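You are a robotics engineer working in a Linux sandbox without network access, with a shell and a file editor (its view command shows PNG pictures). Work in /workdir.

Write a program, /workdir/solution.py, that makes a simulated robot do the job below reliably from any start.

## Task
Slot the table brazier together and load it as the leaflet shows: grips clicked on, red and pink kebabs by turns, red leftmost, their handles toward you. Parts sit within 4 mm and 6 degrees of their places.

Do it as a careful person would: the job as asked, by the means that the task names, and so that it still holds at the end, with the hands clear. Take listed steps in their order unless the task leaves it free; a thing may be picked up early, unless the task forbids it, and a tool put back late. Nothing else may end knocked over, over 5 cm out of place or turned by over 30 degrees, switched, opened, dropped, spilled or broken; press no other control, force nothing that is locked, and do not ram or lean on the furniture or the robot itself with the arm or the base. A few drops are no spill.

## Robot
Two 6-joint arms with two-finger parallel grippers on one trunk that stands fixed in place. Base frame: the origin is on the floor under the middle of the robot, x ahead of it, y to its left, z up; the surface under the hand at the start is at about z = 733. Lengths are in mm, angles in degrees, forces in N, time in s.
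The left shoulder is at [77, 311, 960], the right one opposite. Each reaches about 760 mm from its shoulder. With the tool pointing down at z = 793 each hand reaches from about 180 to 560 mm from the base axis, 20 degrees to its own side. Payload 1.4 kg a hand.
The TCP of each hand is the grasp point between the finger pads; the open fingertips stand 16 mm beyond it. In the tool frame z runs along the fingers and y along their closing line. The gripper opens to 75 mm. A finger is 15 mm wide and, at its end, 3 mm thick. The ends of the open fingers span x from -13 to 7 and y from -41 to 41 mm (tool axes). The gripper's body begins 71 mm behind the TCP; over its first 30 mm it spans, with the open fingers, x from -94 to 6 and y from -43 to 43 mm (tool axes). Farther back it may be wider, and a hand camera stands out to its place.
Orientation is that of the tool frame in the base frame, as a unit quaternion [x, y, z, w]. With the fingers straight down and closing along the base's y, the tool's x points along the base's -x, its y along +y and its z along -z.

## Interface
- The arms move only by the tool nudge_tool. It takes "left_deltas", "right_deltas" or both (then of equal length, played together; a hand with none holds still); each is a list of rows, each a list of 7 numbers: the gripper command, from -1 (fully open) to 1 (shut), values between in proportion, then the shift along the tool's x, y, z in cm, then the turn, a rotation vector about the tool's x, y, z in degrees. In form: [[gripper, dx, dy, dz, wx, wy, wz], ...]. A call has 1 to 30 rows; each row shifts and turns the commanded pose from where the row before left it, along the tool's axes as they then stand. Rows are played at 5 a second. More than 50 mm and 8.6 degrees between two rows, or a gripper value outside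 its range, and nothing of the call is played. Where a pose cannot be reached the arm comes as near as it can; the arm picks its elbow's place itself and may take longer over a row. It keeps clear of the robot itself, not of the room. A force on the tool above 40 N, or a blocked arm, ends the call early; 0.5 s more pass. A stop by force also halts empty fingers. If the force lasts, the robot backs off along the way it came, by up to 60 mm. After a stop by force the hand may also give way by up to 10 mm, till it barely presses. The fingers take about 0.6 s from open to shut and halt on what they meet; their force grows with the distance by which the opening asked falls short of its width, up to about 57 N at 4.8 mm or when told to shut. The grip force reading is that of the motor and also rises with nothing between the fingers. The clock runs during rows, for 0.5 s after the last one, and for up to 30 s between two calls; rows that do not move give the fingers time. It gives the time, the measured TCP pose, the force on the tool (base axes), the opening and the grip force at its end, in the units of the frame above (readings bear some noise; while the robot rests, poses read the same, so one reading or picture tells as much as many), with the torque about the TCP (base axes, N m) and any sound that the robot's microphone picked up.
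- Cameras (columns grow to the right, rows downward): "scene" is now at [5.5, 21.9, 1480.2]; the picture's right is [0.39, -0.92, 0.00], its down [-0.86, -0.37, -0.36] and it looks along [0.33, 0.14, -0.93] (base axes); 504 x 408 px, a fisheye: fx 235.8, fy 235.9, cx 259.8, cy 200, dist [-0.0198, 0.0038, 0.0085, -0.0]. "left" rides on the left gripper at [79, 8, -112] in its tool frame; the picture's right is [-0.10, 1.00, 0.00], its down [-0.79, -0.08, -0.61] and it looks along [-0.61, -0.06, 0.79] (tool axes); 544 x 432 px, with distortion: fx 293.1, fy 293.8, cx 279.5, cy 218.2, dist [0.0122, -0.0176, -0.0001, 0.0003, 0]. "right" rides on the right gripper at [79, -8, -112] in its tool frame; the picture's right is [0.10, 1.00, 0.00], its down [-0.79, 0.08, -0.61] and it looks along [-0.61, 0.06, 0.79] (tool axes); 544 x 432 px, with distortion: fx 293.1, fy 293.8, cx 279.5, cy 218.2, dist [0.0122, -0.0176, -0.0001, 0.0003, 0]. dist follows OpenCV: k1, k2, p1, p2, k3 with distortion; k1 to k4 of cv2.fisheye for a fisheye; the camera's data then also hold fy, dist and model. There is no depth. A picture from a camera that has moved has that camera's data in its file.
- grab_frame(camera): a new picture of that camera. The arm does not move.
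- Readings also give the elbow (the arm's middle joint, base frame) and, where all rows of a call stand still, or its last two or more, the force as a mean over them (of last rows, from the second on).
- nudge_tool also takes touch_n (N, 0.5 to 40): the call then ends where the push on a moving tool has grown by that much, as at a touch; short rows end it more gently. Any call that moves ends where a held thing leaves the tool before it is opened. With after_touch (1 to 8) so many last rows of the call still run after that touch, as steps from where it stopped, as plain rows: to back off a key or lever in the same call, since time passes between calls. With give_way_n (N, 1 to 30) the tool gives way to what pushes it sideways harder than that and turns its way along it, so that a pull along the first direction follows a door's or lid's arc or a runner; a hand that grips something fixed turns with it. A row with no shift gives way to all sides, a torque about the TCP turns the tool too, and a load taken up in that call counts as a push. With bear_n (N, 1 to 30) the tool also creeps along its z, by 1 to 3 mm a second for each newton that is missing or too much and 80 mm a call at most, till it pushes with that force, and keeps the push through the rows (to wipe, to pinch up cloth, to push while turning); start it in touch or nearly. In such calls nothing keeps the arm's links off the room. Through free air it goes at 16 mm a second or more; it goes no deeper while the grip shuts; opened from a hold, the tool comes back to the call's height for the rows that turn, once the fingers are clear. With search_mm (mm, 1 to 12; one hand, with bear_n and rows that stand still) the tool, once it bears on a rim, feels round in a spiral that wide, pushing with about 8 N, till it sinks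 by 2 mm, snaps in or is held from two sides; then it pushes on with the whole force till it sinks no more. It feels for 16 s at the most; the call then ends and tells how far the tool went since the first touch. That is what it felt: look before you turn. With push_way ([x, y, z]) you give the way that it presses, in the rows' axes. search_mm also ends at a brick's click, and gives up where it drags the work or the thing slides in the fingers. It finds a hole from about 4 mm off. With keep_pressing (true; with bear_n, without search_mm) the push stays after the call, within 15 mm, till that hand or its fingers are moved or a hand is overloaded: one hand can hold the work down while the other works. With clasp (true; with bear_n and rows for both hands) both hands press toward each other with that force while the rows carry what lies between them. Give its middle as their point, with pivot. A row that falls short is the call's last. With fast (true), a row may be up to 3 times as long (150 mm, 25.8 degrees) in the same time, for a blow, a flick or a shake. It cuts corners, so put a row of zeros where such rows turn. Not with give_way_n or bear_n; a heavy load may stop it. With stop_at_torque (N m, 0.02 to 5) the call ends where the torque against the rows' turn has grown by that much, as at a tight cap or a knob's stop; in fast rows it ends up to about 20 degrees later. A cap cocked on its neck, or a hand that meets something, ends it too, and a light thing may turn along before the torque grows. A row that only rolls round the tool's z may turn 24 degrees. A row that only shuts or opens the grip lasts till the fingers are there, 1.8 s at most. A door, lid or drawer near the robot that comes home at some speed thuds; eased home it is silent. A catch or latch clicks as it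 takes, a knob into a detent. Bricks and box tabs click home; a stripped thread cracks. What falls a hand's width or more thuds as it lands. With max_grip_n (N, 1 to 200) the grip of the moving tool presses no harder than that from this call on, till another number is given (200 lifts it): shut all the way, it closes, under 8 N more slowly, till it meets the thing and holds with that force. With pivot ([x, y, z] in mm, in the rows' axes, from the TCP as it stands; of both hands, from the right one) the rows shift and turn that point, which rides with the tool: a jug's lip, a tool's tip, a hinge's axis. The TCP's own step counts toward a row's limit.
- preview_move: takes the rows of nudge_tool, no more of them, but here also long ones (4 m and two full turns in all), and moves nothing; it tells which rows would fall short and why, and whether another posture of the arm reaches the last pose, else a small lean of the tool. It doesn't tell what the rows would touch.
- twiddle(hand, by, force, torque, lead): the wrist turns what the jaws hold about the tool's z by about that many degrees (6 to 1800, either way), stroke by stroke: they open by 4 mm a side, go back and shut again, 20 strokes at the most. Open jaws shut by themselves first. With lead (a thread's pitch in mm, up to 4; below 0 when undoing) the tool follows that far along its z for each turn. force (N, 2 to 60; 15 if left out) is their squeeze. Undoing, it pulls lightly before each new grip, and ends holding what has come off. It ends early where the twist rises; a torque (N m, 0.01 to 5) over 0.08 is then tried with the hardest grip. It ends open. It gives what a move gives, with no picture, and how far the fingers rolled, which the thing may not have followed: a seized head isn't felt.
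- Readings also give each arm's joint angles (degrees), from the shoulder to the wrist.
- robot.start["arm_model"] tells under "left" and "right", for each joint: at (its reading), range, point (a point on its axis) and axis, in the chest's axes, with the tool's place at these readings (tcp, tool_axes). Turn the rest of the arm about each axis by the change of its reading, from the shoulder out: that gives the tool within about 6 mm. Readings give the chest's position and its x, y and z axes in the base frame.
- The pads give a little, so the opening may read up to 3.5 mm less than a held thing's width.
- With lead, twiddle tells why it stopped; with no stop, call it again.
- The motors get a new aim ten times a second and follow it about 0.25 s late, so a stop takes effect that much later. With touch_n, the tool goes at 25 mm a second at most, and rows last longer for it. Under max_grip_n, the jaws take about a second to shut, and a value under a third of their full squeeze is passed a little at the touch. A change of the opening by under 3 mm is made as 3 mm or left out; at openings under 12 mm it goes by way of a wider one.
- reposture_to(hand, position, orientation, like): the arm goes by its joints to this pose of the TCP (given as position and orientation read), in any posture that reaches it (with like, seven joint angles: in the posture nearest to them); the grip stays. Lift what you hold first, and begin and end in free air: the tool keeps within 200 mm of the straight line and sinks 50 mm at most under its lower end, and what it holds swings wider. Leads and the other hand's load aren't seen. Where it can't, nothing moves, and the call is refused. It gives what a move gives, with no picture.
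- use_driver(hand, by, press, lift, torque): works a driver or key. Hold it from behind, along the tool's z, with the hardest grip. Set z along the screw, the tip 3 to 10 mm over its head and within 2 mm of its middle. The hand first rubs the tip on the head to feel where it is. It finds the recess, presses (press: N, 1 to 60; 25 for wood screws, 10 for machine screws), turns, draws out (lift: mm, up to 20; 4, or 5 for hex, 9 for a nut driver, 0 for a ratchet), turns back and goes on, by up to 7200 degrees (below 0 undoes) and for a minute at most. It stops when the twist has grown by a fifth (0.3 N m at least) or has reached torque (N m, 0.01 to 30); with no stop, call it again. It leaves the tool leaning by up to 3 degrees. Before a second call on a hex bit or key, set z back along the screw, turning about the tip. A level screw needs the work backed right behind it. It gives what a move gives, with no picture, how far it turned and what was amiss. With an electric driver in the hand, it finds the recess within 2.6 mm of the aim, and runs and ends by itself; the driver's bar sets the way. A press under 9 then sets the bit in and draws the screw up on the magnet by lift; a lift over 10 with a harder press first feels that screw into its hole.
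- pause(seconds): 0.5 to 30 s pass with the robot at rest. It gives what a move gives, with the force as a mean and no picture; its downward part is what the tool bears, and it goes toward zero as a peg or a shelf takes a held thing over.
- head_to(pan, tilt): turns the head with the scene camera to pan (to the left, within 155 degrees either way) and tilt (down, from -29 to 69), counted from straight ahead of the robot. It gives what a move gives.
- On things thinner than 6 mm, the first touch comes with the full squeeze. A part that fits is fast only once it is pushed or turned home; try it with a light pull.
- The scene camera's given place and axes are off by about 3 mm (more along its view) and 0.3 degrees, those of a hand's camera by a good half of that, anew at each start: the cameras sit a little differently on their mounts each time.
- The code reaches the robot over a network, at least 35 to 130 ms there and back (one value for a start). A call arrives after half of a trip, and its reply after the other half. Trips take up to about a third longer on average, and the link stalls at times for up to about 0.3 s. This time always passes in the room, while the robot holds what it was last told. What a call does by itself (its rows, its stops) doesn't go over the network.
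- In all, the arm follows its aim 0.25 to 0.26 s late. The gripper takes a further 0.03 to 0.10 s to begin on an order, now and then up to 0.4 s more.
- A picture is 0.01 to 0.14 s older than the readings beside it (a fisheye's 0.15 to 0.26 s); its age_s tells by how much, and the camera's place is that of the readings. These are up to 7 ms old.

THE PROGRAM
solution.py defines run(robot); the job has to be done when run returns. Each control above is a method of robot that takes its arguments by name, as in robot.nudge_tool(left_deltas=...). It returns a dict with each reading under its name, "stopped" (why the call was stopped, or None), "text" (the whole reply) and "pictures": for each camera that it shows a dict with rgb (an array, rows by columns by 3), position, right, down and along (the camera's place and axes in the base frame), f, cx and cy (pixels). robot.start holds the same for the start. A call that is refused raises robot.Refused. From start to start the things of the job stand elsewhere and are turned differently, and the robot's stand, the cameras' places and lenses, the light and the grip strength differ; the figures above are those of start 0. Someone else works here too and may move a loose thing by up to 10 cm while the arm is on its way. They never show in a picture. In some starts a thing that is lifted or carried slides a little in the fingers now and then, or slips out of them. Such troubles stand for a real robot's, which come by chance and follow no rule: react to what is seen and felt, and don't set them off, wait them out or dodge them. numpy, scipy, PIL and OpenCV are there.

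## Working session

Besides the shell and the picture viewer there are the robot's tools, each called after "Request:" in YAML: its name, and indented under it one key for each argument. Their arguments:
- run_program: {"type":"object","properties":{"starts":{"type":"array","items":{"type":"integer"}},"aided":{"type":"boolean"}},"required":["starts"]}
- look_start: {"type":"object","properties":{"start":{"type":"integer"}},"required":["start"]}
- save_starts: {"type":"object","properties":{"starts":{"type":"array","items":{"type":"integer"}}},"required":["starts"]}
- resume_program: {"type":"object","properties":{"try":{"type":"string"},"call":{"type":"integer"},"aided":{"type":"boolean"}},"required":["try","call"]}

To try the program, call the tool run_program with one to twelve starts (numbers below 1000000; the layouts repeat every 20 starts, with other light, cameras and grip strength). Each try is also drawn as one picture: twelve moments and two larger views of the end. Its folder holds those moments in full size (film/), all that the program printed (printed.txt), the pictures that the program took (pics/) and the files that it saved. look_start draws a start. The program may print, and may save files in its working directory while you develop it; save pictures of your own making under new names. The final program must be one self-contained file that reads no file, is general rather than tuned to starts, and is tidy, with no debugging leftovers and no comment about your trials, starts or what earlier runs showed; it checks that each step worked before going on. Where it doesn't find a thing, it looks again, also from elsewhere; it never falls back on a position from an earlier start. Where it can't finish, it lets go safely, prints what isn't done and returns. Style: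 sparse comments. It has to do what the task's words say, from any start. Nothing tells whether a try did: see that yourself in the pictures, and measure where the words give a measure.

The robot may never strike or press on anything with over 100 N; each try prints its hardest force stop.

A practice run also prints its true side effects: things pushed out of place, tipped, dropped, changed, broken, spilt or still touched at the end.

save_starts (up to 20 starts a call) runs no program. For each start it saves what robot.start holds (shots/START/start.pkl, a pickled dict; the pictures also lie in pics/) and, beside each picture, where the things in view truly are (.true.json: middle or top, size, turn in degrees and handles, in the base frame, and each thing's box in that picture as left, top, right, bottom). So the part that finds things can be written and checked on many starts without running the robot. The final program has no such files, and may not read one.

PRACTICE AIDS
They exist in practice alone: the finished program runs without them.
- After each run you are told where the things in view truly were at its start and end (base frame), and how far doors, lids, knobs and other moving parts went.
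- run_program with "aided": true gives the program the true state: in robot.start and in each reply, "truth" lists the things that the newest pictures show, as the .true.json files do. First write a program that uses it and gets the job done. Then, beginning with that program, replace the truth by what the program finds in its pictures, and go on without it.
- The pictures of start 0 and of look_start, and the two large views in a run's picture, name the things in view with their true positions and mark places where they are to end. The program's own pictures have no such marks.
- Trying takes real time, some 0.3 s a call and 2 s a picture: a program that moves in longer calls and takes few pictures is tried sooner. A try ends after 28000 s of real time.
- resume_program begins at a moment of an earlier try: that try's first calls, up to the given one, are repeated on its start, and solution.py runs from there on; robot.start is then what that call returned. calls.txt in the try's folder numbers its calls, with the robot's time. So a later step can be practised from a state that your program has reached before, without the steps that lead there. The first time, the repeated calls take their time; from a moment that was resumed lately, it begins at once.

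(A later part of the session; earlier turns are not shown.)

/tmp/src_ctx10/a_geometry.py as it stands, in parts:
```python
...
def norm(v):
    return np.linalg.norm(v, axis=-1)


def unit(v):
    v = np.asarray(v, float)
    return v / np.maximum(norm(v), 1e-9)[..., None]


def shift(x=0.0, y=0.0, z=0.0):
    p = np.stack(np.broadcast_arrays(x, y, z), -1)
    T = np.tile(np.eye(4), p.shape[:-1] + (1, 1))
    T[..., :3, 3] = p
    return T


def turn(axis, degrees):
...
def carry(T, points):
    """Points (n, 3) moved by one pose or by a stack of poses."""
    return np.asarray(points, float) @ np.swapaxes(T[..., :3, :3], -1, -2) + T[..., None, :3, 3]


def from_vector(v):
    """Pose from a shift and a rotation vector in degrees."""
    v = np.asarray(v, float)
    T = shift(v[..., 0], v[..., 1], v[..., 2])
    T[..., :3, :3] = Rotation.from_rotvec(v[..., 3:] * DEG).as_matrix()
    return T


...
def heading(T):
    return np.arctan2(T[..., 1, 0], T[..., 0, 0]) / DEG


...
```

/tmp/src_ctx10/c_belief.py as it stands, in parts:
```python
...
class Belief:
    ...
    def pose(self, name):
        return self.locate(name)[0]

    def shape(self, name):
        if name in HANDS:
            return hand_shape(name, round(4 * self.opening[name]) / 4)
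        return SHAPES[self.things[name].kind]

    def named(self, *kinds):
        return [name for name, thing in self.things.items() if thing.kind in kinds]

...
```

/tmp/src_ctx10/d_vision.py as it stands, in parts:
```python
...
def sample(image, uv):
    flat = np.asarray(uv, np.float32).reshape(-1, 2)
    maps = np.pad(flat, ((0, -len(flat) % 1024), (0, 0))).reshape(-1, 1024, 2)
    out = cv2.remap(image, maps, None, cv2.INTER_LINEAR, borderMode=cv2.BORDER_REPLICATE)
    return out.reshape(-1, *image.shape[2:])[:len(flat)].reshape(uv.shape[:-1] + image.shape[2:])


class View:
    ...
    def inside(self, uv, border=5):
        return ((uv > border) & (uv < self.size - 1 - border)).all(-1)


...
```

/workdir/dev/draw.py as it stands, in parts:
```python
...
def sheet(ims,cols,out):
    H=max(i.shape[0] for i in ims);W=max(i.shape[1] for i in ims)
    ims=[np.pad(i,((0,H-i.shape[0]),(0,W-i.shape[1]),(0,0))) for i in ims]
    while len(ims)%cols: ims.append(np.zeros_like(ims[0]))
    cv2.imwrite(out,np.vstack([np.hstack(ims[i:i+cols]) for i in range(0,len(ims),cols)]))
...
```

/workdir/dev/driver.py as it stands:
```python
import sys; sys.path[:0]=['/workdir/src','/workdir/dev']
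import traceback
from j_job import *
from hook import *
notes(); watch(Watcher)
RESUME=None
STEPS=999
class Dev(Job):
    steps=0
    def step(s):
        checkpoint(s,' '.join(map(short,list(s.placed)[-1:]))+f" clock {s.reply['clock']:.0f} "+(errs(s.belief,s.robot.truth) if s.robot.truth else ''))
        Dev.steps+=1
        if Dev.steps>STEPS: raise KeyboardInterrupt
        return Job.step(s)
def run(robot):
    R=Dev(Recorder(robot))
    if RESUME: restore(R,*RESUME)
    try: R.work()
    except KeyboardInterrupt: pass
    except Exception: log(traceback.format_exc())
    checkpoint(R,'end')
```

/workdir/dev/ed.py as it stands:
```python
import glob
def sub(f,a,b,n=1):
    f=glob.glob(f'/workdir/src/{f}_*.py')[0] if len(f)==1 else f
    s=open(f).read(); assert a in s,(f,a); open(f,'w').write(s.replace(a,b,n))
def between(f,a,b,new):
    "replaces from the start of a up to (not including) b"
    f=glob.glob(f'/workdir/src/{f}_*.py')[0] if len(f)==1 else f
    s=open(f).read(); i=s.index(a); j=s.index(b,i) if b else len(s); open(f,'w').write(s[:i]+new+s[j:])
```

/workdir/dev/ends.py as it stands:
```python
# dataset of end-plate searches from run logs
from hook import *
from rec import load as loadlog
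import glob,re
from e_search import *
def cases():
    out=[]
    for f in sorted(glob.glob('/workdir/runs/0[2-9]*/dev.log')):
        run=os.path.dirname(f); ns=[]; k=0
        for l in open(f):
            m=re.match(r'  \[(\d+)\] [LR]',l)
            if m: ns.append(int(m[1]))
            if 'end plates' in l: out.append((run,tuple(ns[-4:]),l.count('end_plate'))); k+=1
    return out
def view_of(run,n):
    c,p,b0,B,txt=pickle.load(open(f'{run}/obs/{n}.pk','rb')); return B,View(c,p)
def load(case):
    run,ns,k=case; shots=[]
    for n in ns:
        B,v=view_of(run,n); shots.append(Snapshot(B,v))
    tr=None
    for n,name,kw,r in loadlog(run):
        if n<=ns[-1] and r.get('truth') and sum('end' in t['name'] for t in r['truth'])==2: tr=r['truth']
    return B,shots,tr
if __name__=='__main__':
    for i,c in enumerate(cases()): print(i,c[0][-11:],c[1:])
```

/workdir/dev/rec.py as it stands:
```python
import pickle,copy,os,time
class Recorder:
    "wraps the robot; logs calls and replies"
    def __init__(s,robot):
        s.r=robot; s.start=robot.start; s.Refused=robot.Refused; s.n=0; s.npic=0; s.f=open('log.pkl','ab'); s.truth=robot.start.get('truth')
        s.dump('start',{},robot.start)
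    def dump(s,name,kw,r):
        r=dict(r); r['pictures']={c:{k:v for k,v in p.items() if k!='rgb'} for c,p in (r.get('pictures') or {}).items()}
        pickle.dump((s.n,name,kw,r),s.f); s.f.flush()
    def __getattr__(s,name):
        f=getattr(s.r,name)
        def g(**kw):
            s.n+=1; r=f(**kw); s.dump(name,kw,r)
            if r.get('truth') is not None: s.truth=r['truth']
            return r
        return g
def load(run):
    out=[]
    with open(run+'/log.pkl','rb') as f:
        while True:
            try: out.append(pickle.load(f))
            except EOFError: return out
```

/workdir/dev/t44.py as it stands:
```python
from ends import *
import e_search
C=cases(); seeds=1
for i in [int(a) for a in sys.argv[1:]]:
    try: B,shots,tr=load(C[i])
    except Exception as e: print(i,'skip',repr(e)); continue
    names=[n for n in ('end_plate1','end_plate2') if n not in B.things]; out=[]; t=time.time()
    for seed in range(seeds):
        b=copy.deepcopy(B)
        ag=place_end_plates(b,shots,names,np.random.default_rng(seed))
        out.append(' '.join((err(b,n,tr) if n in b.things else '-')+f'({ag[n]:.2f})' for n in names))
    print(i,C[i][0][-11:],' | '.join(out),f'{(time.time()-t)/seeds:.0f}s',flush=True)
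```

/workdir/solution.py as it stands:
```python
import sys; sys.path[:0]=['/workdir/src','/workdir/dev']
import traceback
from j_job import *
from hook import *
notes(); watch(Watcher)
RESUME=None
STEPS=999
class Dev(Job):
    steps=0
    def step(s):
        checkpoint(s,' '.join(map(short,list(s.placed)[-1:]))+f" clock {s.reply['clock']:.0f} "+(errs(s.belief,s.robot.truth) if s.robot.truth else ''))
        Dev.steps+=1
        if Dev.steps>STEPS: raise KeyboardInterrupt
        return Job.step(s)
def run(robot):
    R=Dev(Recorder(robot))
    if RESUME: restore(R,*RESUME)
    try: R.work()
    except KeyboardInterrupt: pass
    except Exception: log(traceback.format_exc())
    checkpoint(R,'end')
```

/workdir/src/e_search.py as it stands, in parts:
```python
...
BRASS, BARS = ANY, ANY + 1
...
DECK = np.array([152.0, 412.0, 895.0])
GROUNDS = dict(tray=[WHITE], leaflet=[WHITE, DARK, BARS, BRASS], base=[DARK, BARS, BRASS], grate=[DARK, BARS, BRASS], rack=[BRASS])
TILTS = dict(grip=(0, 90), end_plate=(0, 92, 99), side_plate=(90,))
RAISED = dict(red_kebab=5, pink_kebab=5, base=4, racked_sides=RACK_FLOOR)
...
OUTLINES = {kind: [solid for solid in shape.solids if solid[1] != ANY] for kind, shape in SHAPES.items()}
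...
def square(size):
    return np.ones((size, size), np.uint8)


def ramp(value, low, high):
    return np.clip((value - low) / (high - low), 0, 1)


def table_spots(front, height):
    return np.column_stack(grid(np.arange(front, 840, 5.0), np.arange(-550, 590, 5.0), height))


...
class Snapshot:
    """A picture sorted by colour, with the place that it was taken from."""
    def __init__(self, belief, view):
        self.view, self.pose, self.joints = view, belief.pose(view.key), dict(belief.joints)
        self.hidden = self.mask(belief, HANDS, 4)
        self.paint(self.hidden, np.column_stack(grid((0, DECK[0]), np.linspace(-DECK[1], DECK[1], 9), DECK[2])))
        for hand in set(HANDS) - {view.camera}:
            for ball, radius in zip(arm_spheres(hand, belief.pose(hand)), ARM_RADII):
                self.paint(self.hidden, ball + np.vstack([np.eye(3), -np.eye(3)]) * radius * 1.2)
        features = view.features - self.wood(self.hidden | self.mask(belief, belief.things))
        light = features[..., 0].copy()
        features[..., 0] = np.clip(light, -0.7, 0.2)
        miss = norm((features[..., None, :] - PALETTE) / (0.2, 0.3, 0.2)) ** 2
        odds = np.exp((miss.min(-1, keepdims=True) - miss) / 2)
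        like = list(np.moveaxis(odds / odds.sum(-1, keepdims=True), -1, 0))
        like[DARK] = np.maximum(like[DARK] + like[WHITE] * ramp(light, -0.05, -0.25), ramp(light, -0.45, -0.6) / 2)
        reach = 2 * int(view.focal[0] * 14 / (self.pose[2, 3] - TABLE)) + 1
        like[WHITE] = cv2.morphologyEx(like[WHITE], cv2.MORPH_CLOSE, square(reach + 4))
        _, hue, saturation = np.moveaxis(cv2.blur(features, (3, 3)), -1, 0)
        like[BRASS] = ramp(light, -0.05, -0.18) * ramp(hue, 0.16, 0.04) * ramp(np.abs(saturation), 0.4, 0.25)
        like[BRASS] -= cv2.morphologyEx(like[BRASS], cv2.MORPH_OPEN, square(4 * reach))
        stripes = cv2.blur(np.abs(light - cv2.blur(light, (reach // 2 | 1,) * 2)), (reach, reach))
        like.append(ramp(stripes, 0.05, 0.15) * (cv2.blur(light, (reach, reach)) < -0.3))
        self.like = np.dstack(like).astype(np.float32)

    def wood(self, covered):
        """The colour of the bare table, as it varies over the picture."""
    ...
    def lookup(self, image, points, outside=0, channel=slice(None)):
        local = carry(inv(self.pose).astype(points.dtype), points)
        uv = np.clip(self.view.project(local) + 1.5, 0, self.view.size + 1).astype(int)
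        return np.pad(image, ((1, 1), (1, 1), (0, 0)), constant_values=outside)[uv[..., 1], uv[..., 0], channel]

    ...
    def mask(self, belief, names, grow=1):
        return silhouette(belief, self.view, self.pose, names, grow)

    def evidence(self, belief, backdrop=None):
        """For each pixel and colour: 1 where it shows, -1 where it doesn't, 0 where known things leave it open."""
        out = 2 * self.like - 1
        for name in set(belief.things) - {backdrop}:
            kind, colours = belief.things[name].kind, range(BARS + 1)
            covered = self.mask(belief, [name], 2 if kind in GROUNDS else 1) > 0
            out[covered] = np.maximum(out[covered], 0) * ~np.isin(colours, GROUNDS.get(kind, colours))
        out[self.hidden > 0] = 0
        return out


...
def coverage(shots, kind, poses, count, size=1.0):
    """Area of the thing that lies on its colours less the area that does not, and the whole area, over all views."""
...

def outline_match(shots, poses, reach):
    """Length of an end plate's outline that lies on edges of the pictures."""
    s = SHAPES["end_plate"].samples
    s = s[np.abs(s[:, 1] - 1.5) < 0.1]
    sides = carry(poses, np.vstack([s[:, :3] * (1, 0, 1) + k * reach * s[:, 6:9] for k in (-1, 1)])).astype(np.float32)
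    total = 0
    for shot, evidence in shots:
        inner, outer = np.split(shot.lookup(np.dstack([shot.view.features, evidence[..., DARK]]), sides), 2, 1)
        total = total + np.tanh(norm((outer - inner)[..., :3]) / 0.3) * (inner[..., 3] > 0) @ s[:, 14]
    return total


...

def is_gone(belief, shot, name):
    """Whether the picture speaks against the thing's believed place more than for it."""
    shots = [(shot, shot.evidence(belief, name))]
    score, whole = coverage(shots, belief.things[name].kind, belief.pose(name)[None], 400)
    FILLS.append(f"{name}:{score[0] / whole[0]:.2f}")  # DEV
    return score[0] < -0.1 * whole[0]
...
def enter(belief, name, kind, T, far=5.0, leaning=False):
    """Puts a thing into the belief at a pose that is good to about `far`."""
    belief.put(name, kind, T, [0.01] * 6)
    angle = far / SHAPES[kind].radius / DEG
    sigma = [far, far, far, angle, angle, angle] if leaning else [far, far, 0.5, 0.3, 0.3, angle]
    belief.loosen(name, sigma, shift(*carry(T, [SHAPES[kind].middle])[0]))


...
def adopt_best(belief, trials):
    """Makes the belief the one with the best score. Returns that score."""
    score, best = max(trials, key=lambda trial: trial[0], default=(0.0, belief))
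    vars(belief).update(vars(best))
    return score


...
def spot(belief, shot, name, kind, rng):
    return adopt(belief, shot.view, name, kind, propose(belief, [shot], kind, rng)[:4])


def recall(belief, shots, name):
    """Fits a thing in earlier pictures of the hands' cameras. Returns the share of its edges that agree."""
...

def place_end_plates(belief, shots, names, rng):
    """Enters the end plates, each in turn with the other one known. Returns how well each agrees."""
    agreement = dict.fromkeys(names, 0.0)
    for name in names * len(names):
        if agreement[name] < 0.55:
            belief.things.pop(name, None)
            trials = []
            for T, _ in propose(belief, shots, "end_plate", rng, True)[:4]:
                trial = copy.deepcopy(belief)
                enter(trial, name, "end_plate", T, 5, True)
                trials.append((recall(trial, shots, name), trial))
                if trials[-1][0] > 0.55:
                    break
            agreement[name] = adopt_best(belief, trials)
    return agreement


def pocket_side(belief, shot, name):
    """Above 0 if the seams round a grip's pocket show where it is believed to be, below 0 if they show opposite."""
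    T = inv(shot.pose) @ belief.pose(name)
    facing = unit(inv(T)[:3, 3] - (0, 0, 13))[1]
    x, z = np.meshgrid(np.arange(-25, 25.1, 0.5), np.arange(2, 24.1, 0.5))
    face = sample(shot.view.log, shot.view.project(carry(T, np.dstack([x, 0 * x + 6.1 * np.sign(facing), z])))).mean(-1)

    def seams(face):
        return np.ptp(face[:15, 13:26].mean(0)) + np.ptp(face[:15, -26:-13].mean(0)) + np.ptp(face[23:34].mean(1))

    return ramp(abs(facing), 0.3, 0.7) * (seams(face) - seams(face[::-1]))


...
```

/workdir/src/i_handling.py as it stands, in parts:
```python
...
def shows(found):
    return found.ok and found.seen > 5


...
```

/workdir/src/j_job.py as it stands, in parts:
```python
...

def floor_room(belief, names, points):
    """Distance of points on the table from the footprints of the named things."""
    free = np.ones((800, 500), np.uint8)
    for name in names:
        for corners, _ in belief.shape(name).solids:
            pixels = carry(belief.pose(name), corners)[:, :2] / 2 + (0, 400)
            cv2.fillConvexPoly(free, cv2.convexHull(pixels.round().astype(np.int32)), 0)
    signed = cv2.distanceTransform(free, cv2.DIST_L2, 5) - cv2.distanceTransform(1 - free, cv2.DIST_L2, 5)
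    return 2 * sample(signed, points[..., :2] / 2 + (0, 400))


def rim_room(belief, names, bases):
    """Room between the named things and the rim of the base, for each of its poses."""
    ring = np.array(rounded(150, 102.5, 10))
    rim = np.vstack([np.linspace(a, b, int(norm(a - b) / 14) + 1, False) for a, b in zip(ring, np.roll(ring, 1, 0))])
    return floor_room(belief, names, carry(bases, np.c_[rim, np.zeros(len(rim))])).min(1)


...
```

View /workdir/v/o.png

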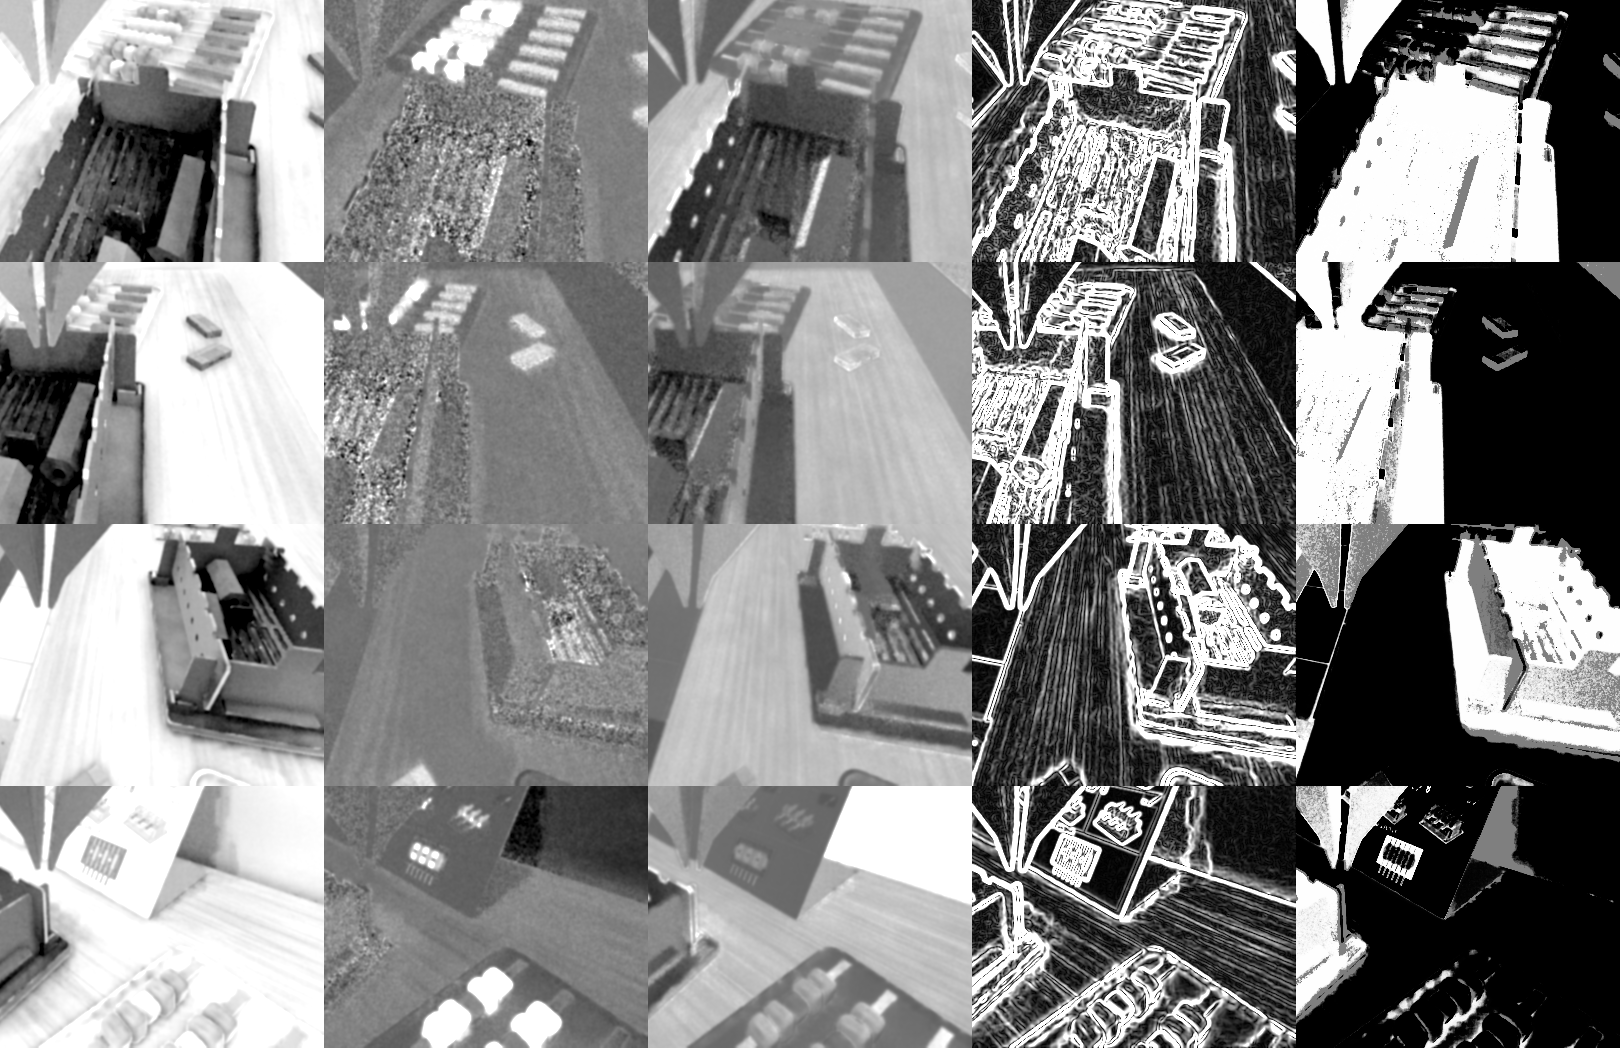

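```bash
cd /workdir/dev; python3 - <<'EOF'
from ed import *
between('e','def outline_match(','def is_gone(','''def outline_match(shots, kind, poses, reach):
    """Length of the thing's outline that lies on edges of the pictures, with the thing's colour inside."""
    s, total = SHAPES[kind].samples.astype(np.float32), 0
    s, poses = s[::len(s) // 150 + 1], poses.astype(np.float32)
    for shot, evidence in shots:
        rays = unit(carry(inv(poses), shot.pose[None, :3, 3])[:, 0] - SHAPES[kind].middle).astype(np.float32)
        a, b = rays @ s[:, 6:9].T, rays @ s[:, 9:12].T
        k, i = np.nonzero((a > 0) != (b > 0))
        out = np.abs(b[k, i, None]) * s[i, 6:9] + np.abs(a[k, i, None]) * s[i, 9:12]
        inner, outer = (np.einsum("nij,nj->ni", poses[k, :3, :3], s[i, :3] + side * unit(out)) + poses[k, :3, 3]
                        for side in (-reach, reach))
        step = np.tanh(norm(shot.lookup(shot.smooth, outer) - shot.lookup(shot.smooth, inner)) / 0.3)
        own = shot.lookup(evidence, inner, channel=s[i, 15].astype(int)) > 0
        total = total + np.bincount(k, step * own * s[i, 14] * norm(np.cross(rays[k], s[i, 3:6])), len(poses))
    return total


def outline(kind):
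    """The corners of a thing's coloured parts, and their middle."""
    corners = np.vstack([points for points, _ in OUTLINES[kind]])
    return corners, (corners.min(0) + corners.max(0)) / 2


def scatter(belief, shots, kind, turns, rng, near=None):
    """Poses with the given turns and any heading: around a point, else where the pictures show the thing's colour."""
    middle = outline(kind)[1]
    spots = table_spots(belief.front, TABLE + RAISED.get(kind, 0) + middle[2])
    if near is None:
        shown = sum(shot.lookup(evidence, spots, channel=OUTLINES[kind][-1][1]) for shot, evidence in shots)
        odds = np.maximum(shown.astype(float), 0) ** 2 + 1e-6
    else:
        odds = np.exp(-(norm((spots - near)[:, :2]) / 110) ** 2) + 1e-9
    spots = spots[rng.choice(len(spots), len(turns), p=odds / odds.sum())]
    return shift(*spots.T) @ turn("z", rng.uniform(0, 360, len(turns))) @ turns @ shift(*-middle)


def anneal(belief, kind, poses, rest, rate, rng, free):
    """Improves poses by ever finer random steps. Returns the best ones that differ."""
    corners, middle = outline(kind)
    radius, freedom = norm(corners - middle).max(), np.array([1, 1, free, free, free, 1])
    box = np.array(list(itertools.product(*zip(corners.min(0), corners.max(0)))))
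    for scale in (20, 14, 10, 7, 5, 3.5, 2.5, 1.5, 1):
        poses = rest(poses)
        x, y, _ = carry(poses, [middle])[:, 0].T
        score = rate(poses, scale) * (x > belief.front) * (np.abs(y - 20) < 570)
        order, marks, best = np.argsort(-score), carry(poses, box), []
        while len(order) and len(best) < (1 + 3 * free) * (30 if scale > 7 else 10):
            best.append(order[0])
            order = order[norm(marks[order] - marks[order[0]]).max(1) > 20]
        if scale == 1:
            return poses[[k for k in best if score[k] >= 0.6 * score[best[0]]] or best[:1]]
        seeds = poses[np.repeat(best, 12 + 150 // np.arange(2, len(best) + 2))]
        if kind == "end_plate" and scale > 3:
            seeds[::4] = seeds[::4] @ shift(z=95) @ turn("y", 180)
        steps = rng.normal(size=(len(seeds), 6)) * freedom * np.repeat((scale, 1.3 * scale / radius / DEG), 3)
        pivots = shift(*carry(seeds, [middle])[:, 0].T)
        steps = pivots @ from_vector(steps * rng.uniform(0.2, 1, (len(seeds), 1))) @ inv(pivots)
        poses = np.vstack([poses[best], steps @ seeds])


def propose(belief, shot, kind, rng):
    """Poses on the table in which a thing best explains the picture, each with the share of it that shows."""
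    shots = [(shot, shot.evidence(belief))]

    def rest(poses):
        return shift(z=TABLE + RAISED.get(kind, 0) - carry(poses, outline(kind)[0])[..., 2].min(1)) @ poses

    def rate(poses, scale):
        score, whole = coverage(shots, kind, poses, 120 if scale > 7 else 400)
        if kind in ("briquette", "grip"):
            return 1.45 * score - 0.45 * coverage(shots, kind, poses, 120, 1.8)[0]
        return score * (score / whole) ** (2 * (kind == "racked_sides"))

    poses = scatter(belief, shots, kind, turn("x", rng.choice(TILTS.get(kind, [0]), 3000)), rng)
    poses = anneal(belief, kind, poses, rest, rate, rng, False)
    return [(T, fill) for T, fill in zip(poses, np.divide(*coverage(shots, kind, poses, 400))) if fill > 0.1]


def cells(points):
    return points[..., :2] / 2 + (0, 400)


def relief(belief, names):
    """A map of the heights of the named things over the table."""
    heights = np.zeros((800, 500), np.float32)
    solids = [carry(belief.pose(name), corners) for name in names for corners, _ in belief.shape(name).solids]
    for corners in sorted(solids, key=lambda corners: corners[:, 2].max()):
        pixels = cv2.convexHull(cells(corners).round().astype(np.int32))
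        cv2.fillConvexPoly(heights, pixels, max(corners[:, 2].max() - TABLE, 0.1))
    return heights


def propose_leaning(belief, snapshots, kind, rng, near=None):
    """Poses of any slant in which a thing's outline fits the pictures. It is low over the table or, if it has
    fallen near a point, lies on whatever is there."""
    fallen, count = near is not None, 16000
    shots = [(shot, shot.evidence(belief, ("base", "grate") if fallen else ("leaflet",))) for shot in snapshots]
    heights = relief(belief, set(belief.things) - {"leaflet"} if fallen else ())
    points = SHAPES[kind].skin if fallen else outline(kind)[0]

    def rest(poses):
        X = carry(poses, points[::len(points) // 200 + 1])
        low = (X[..., 2] - TABLE - np.maximum(sample(heights, cells(X)) - 5, 0)).min(1)
        lift = low if len(poses) < count else rng.normal(0, 15, count)
        return shift(z=np.clip(lift, 0, 8 if fallen else 30) - low) @ poses

    def rate(poses, scale):
        fill = np.divide(*coverage(shots, kind, poses, 120))
        return outline_match(shots, kind, poses, max(2, min(scale / 2, 4 + 6 * (kind == "end_plate")))) * ramp(fill, 0, 0.8)

    roll, pitch = rng.normal(0, rng.choice((0, 8, 25), (2, count)))
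    turns = turn("y", pitch * fallen) @ turn("x", rng.choice(TILTS.get(kind, [0]), count) + roll)
    poses = anneal(belief, kind, scatter(belief, shots, kind, turns, rng, near), rest, rate, rng, True)
    if "kebab" in kind:
        # How a kebab is rolled hardly shows; it lies flat more often than not.
        poses = poses @ turn("x", -np.arctan2(poses[:, 2, 1], poses[:, 2, 2]) / DEG)
    return poses


''')
sub('e','''    def evidence(self, belief, backdrop=None):''','''    def evidence(self, belief, backdrops=()):''')
sub('e','''set(belief.things) - {backdrop}:''','''set(belief.things) - set(backdrops):''')
sub('e','''shot.evidence(belief, name))]''','''shot.evidence(belief, [name]))]''')
sub('e','''propose(belief, [shot], kind, rng)[:4]''','''propose(belief, shot, kind, rng)[:4]''')
sub('e','''        self.like = np.dstack(like).astype(np.float32)
''','''        self.like, self.smooth = np.dstack(like).astype(np.float32), cv2.GaussianBlur(view.features, (0, 0), 0.8)
''')
sub('e','''GROUNDS = dict(tray=[WHITE], leaflet=[WHITE, DARK, BARS, BRASS], base=[DARK, BARS, BRASS], grate=[DARK, BARS, BRASS], rack=[BRASS])''',
'''GROUNDS = dict(tray=[WHITE], leaflet=[WHITE, DARK, BARS, BRASS], rack=[BRASS], side_plate=[DARK, BARS, BRASS, BROWN, WHITE],
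               **dict.fromkeys(("base", "grate", "end_plate", "briquette"), [DARK, BARS, BRASS]))''')
between('e','def place_end_plates(','def pocket_side(','''def place_leaning(belief, shots, name, kind, rng, near=None):
    """Enters a thing at the proposed pose whose edges agree best with the pictures. Returns how well they do."""
    belief.things.pop(name, None)
    trials = []
    for T in propose_leaning(belief, shots, kind, rng, near)[:4]:
        trial = copy.deepcopy(belief)
        enter(trial, name, kind, T, 5, True)
        trials.append((recall(trial, shots, name), trial))
        if trials[-1][0] > 0.55:
            break
    return adopt_best(belief, trials)


def place_end_plates(belief, shots, names, rng):
    """Enters the end plates, each in turn with the other one known. Returns how well each agrees."""
    agreement = dict.fromkeys(names, 0.0)
    for name in names * len(names):
        if agreement[name] < 0.55:
            agreement[name] = place_leaning(belief, shots, name, "end_plate", rng)
    return agreement


''')
between('j','def floor_room(','def rim_room(','''def floor_room(belief, names, points):
    """Distance of points on the table from the footprints of the named things."""
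    free = np.uint8(relief(belief, names) == 0)
    signed = cv2.distanceTransform(free, cv2.DIST_L2, 5) - cv2.distanceTransform(1 - free, cv2.DIST_L2, 5)
    return 2 * sample(signed, cells(points))


''')
EOF
cat > t49.py <<'EOF'
from ends import *
run='/workdir/runs/042_start40'
for ns in ((298,346,409),(298,346,294),(298,344,384),(346,323,409)):
    shots=[]
    for n in ns:
        B,v=view_of(run,n); shots.append(Snapshot(B,v))
    print([n for n in B.things if 'briq' in n]); name='briquette2'; B.things.pop(name,None)
    for seed in range(2):
        t=time.time(); P=propose_leaning(B,shots,'briquette',np.random.default_rng(seed),np.array([450,90,900]))
        out=[]
        for T in P[:4]:
            b=copy.deepcopy(B); enter(b,name,'briquette',T,5,True); a=recall(b,shots,name); out.append(f'{b.pose(name)[:3,3].round()} {heading(b.pose(name)):.0f} {a:.2f}')
        print(ns,*out,f'{time.time()-t:.0f}s',sep=' | ')
EOF
(OMP_NUM_THREADS=1 python3 t44.py 2 3 7 9 10 21 0 5 6 17 >/tmp/a.txt 2>&1 & OMP_NUM_THREADS=1 python3 t49.py > /tmp/b.txt 2>&1; wait); cat /tmp/a.txt /tmp/b.txt
```

```text
2 035_start36 3/1/1(0.57) 4/0/174(0.74) 12s
3 035_start36 2/0/175(0.67) 2/0/0(0.66) 18s
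7 040_start37 11/1/1(0.52) 9/0/162(0.56) 27s
9 040_start37 7/0/162(0.60) 8/0/1(0.62) 18s
10 040_start37 7/0/2(0.54) 7/1/162(0.54) 27s
21 043_start56 2/0/0(0.47) 2/1/174(0.47) 27s
0 028_start27 4/0/0(0.65) 4/0/0(0.76) 11s
5 040_start20 6/0/1(0.60) 6/0/0(0.68) 11s
6 040_start29 4/1/1(0.53) 3/0/0(0.70) 19s
17 042_start58 8/0/0(0.65) 8/1/1(0.56) 11s
['briquette1']
(298, 346, 409) | [491.  49. 796.] -9 0.62 | [489.  54. 792.] -178 0.64 | [491.  51. 796.] -178 0.64 | [488.  64. 795.] 19 0.62 | 4s
(298, 346, 409) | [490.  45. 799.] -169 0.63 | [491.  51. 795.] 1 0.63 | [494.  60. 800.] -177 0.63 | [488.  57. 798.] -179 0.63 | 4s
['briquette1']
(298, 346, 294) | [493.  72. 800.] -173 0.63 | [496.  50. 796.] -167 0.60 | [494.  59. 799.] 177 0.62 | [497.  76. 803.] 163 0.64 | 4s
(298, 346, 294) | [493.  61. 802.] 175 0.62 | [493.  82. 806.] 169 0.62 | [488.  68. 799.] -157 0.63 | [493.  61. 794.] -170 0.56 | 4s
['briquette1']
(298, 344, 384) | [416.  45. 764.] -88 0.53 | [413.  55. 769.] -90 0.47 | [410.  57. 772.] -92 0.47 | [406.  42. 762.] -87 0.46 | 4s
(298, 344, 384) | [415.  57. 764.] 90 0.49 | [411.  44. 763.] -87 0.49 | [411.  56. 770.] 88 0.45 | [406.  45. 763.] 90 0.48 | 4s
['briquette1']
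(346, 323, 409) | [492.  53. 792.] 172 0.57 | [493.  54. 793.] 171 0.56 | [490.  50. 795.] 180 0.55 | [493.  54. 792.] -3 0.55 | 4s
(346, 323, 409) | [491.  53. 792.] 169 0.58 | [491.  51. 795.] -10 0.60 | [491.  54. 793.] 170 0.59 | [492.  51. 794.] 178 0.54 | 4s
```

```bash
cd /workdir/dev; cat > t48.py <<'EOF'
from ends import *
ims=[]
for run,n in (('042_start40',298),('042_start40',346),('042_start40',409),('042_start40',344),('042_start40',384)):
    B,v=view_of('/workdir/runs/'+run,n); s=Snapshot(B,v)
    f=v.features-s.wood(s.hidden|s.mask(B,B.things)); l=cv2.GaussianBlur(f[...,0],(0,0),1)
    g=np.hypot(*np.gradient(l)); g2=cv2.erode(cv2.blur(g,(5,5)),square(7))
    u=lambda a,lo,hi:cv2.cvtColor((ramp(a,lo,hi)*255).astype('u1'),cv2.COLOR_GRAY2BGR)[::-1,::-1][170:,220:]
    ims+=[u(l,-1.8,0),u(g2,0,.06),u(ramp(g2,.03,.018)*s.like[...,DARK],0,1),u(ramp(g2,.03,.018)*s.like[...,DARK]*ramp(l,-1.5,-1.2),0,1)]
ims=[ims[4*i+k] for k in range(4) for i in range(5)]
sheet(ims,5,'/workdir/v/o.png')
EOF
python3 t48.py
```

```text
(no output)
```

View /workdir/v/o.png

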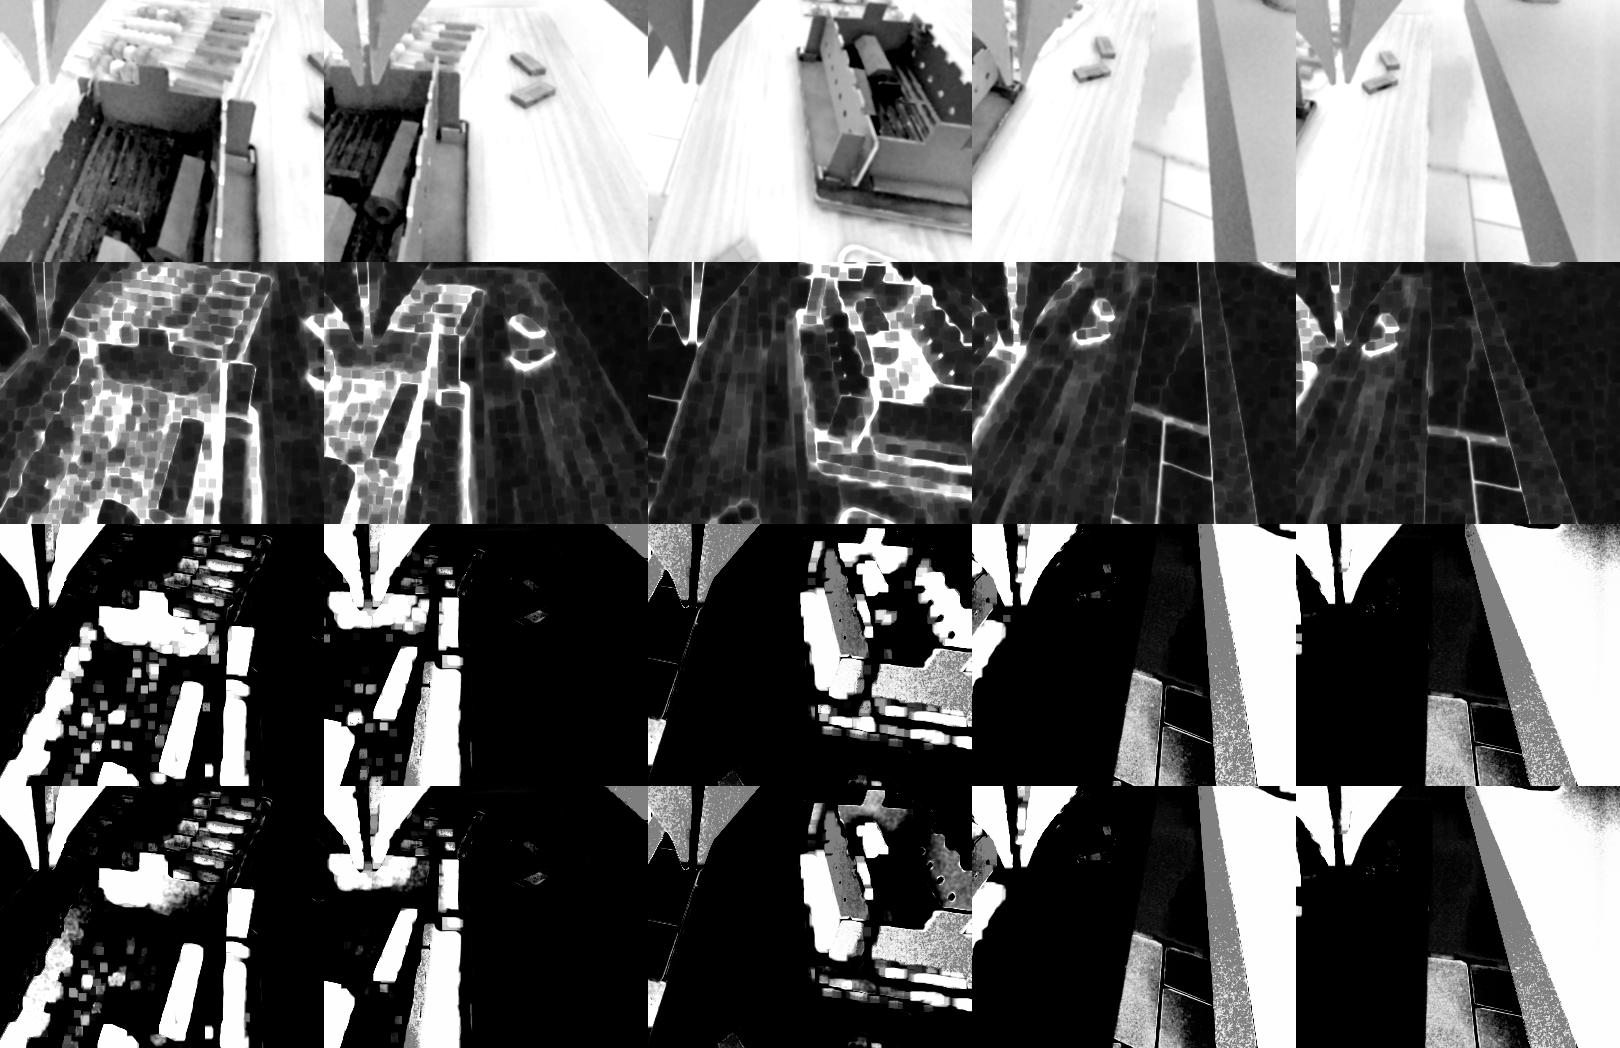

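```bash
cd /workdir/dev; python3 - <<'EOF'
from ed import *
sub('e','''    heights = relief(belief, set(belief.things) - {"leaflet"} if fallen else ())
''','''    for shot, evidence in shots * fallen:
        # Among dark things, only smoothness tells a face from the bars of the grate.
        grain = cv2.erode(cv2.blur(np.hypot(*np.gradient(shot.smooth[..., 0])), (5, 5)), square(7))
        evidence[..., DARK] -= 1.3 * np.maximum(evidence[..., DARK], 0) * ramp(grain, 0.02, 0.036)
    heights = relief(belief, set(belief.things) - {"leaflet"} if fallen else ())
''')
sub('e','''* ramp(fill, 0, 0.8)''','''* ramp(fill, -0.2 * fallen, 0.8)''')
EOF
python3 t49.py
```

```text
['briquette1']
(298, 346, 409) | [416.  52. 767.] 92 0.48 | [416.  47. 767.] -88 0.47 | [416.  47. 768.] -88 0.49 | [415.  48. 774.] 94 0.41 | 4s
(298, 346, 409) | [416.  52. 767.] 92 0.50 | [415.  54. 769.] 92 0.43 | [415.  51. 770.] 93 0.47 | [416.  52. 768.] -88 0.49 | 4s
['briquette1']
(298, 346, 294) | [413.  62. 772.] 89 0.41 | [416.  48. 768.] -88 0.50 | [418.  51. 761.] -88 0.52 | [415.  39. 767.] 93 0.41 | 3s
(298, 346, 294) | [416.  59. 765.] 93 0.53 | [416.  51. 766.] -86 0.53 | [417.  45. 766.] -88 0.56 | [416.  47. 766.] 92 0.54 | 3s
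['briquette1']
(298, 344, 384) | [407.  79. 764.] 90 0.45 | [404. 123. 776.] -91 0.55 | [404. 124. 774.] -95 0.52 | [409.  60. 773.] -93 0.44 | 3s
(298, 344, 384) | [408.  70. 774.] -91 0.44 | [417.  50. 765.] 89 0.50 | [412.  95. 763.] -85 0.49 | [419.  52. 766.] -91 0.46 | 3s
['briquette1']
(346, 323, 409) | [416.  53. 766.] -89 0.41 | [414.  51. 770.] 92 0.44 | [415.  79. 764.] 91 0.40 | [415.  46. 766.] -87 0.42 | 4s
(346, 323, 409) | [416.  52. 769.] 92 0.44 | [416.  45. 768.] 92 0.41 | [415.  80. 765.] -89 0.37 | [416.  53. 768.] -88 0.43 | 4s
```

```bash
cd /workdir/dev; python3 - <<'EOF'
from ed import *
sub('e','''        # Among dark things, only smoothness tells a face from the bars of the grate.
''','''        # Within the dark brazier, a thing shows by its smooth faces and by edges that are not the brazier's own.
        for name in belief.named("base", "side_plate", "end_plate"):
            evidence[cv2.morphologyEx(shot.mask(belief, [name], 0), cv2.MORPH_GRADIENT, square(9)) > 0, DARK] = 0
''')
EOF
python3 t49.py
```

```text
['briquette1']
(298, 346, 409) | [417.  57. 769.] 91 0.41 | [416.  47. 767.] -88 0.48 | [417.  39. 772.] -86 0.42 | [415.  62. 777.] -89 0.39 | 4s
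(298, 346, 409) | [416.  52. 767.] 92 0.49 | [416.  52. 768.] -88 0.48 | [416.  46. 772.] 94 0.44 | [416.  53. 767.] -88 0.50 | 4s
['briquette1']
(298, 346, 294) | [415.  50. 766.] -89 0.47 | [415.  50. 768.] -88 0.46 | [416.  44. 778.] 94 0.43 | [413.  47. 776.] 90 0.42 | 4s
(298, 346, 294) | [414.  56. 768.] 89 0.45 | [419.  48. 755.] -87 0.44 | [415.  37. 755.] 91 0.44 | [413.  52. 771.] 90 0.43 | 4s
['briquette1']
(298, 344, 384) | [406. 125. 770.] 90 0.50 | [412. 115. 769.] -87 0.54 | [412.  99. 774.] 94 0.55 | [417. 100. 763.] -82 0.51 | 3s
(298, 344, 384) | [408. 121. 762.] -90 0.53 | [405. 121. 763.] 90 0.54 | [410. 131. 770.] -89 0.47 | [413. 108. 767.] -91 0.49 | 3s
['briquette1']
(346, 323, 409) | [414.  76. 767.] -85 0.43 | [415.  57. 773.] -85 0.40 | [416.  49. 763.] -89 0.45 | [414.  54. 770.] -88 0.39 | 4s
(346, 323, 409) | [414.  59. 771.] -88 0.41 | [416.  53. 768.] 92 0.41 | [414.  70. 770.] 92 0.45 | [414.  80. 769.] -86 0.42 | 4s
```

```bash
cd /workdir; ls; wc -l src/*.py; ls runs | tail -5; cat dev/m20.sh; cat dev/go.sh; cat dev/build.py
```

```text
bak
dev
pics
runs
shots
solution.py
src
start0
truths.txt
v
   160 src/a_geometry.py
   248 src/b_shapes.py
   175 src/c_belief.py
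   252 src/d_vision.py
   381 src/e_search.py
   287 src/f_motion.py
   228 src/g_looking.py
   184 src/h_grasps.py
   250 src/i_handling.py
   448 src/j_job.py
  2613 total
042_start58
043_start31
043_start34
043_start56
043_start78
(OMP_NUM_THREADS=1 timeout 550 python3 t9.py 0 1 2 3 4 5 6 7 8 9 > /tmp/a.txt 2>&1 &  OMP_NUM_THREADS=1 timeout 550 python3 t9.py 10 11 12 13 14 15 16 17 18 19 > /tmp/b.txt 2>&1; wait); cat /tmp/a.txt /tmp/b.txt | cut -c1-200
#!/bin/bash
# usage: go.sh [run ck [steps]]  -> writes the dev driver as solution.py
cd /workdir; cp dev/driver.py solution.py
if [ -n "$2" ]; then sed -i "s/^RESUME=None/RESUME=('$(basename runs/$1*)',$2)/" solution.py; fi
if [ -n "$3" ]; then sed -i "s/^STEPS=999/STEPS=$3/" solution.py; fi
grep -E "^(RESUME|STEPS)" solution.py
import glob,re
parts=[]
for f in sorted(glob.glob('/workdir/src/?_*.py')):
    parts.append('\n'.join(l for l in open(f).read().split('\n') if '# DEV' not in l).strip('\n'))
s='\n\n\n'.join(parts)+'\n'
open('/workdir/solution.py','w').write(s)
compile(s,'solution.py','exec')
print(len(s.split('\n')),'lines; long:',[i+1 for i,l in enumerate(s.split('\n')) if len(l)>120], re.findall(r'\bnote\(|FILLS|GRIPS',s))
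```

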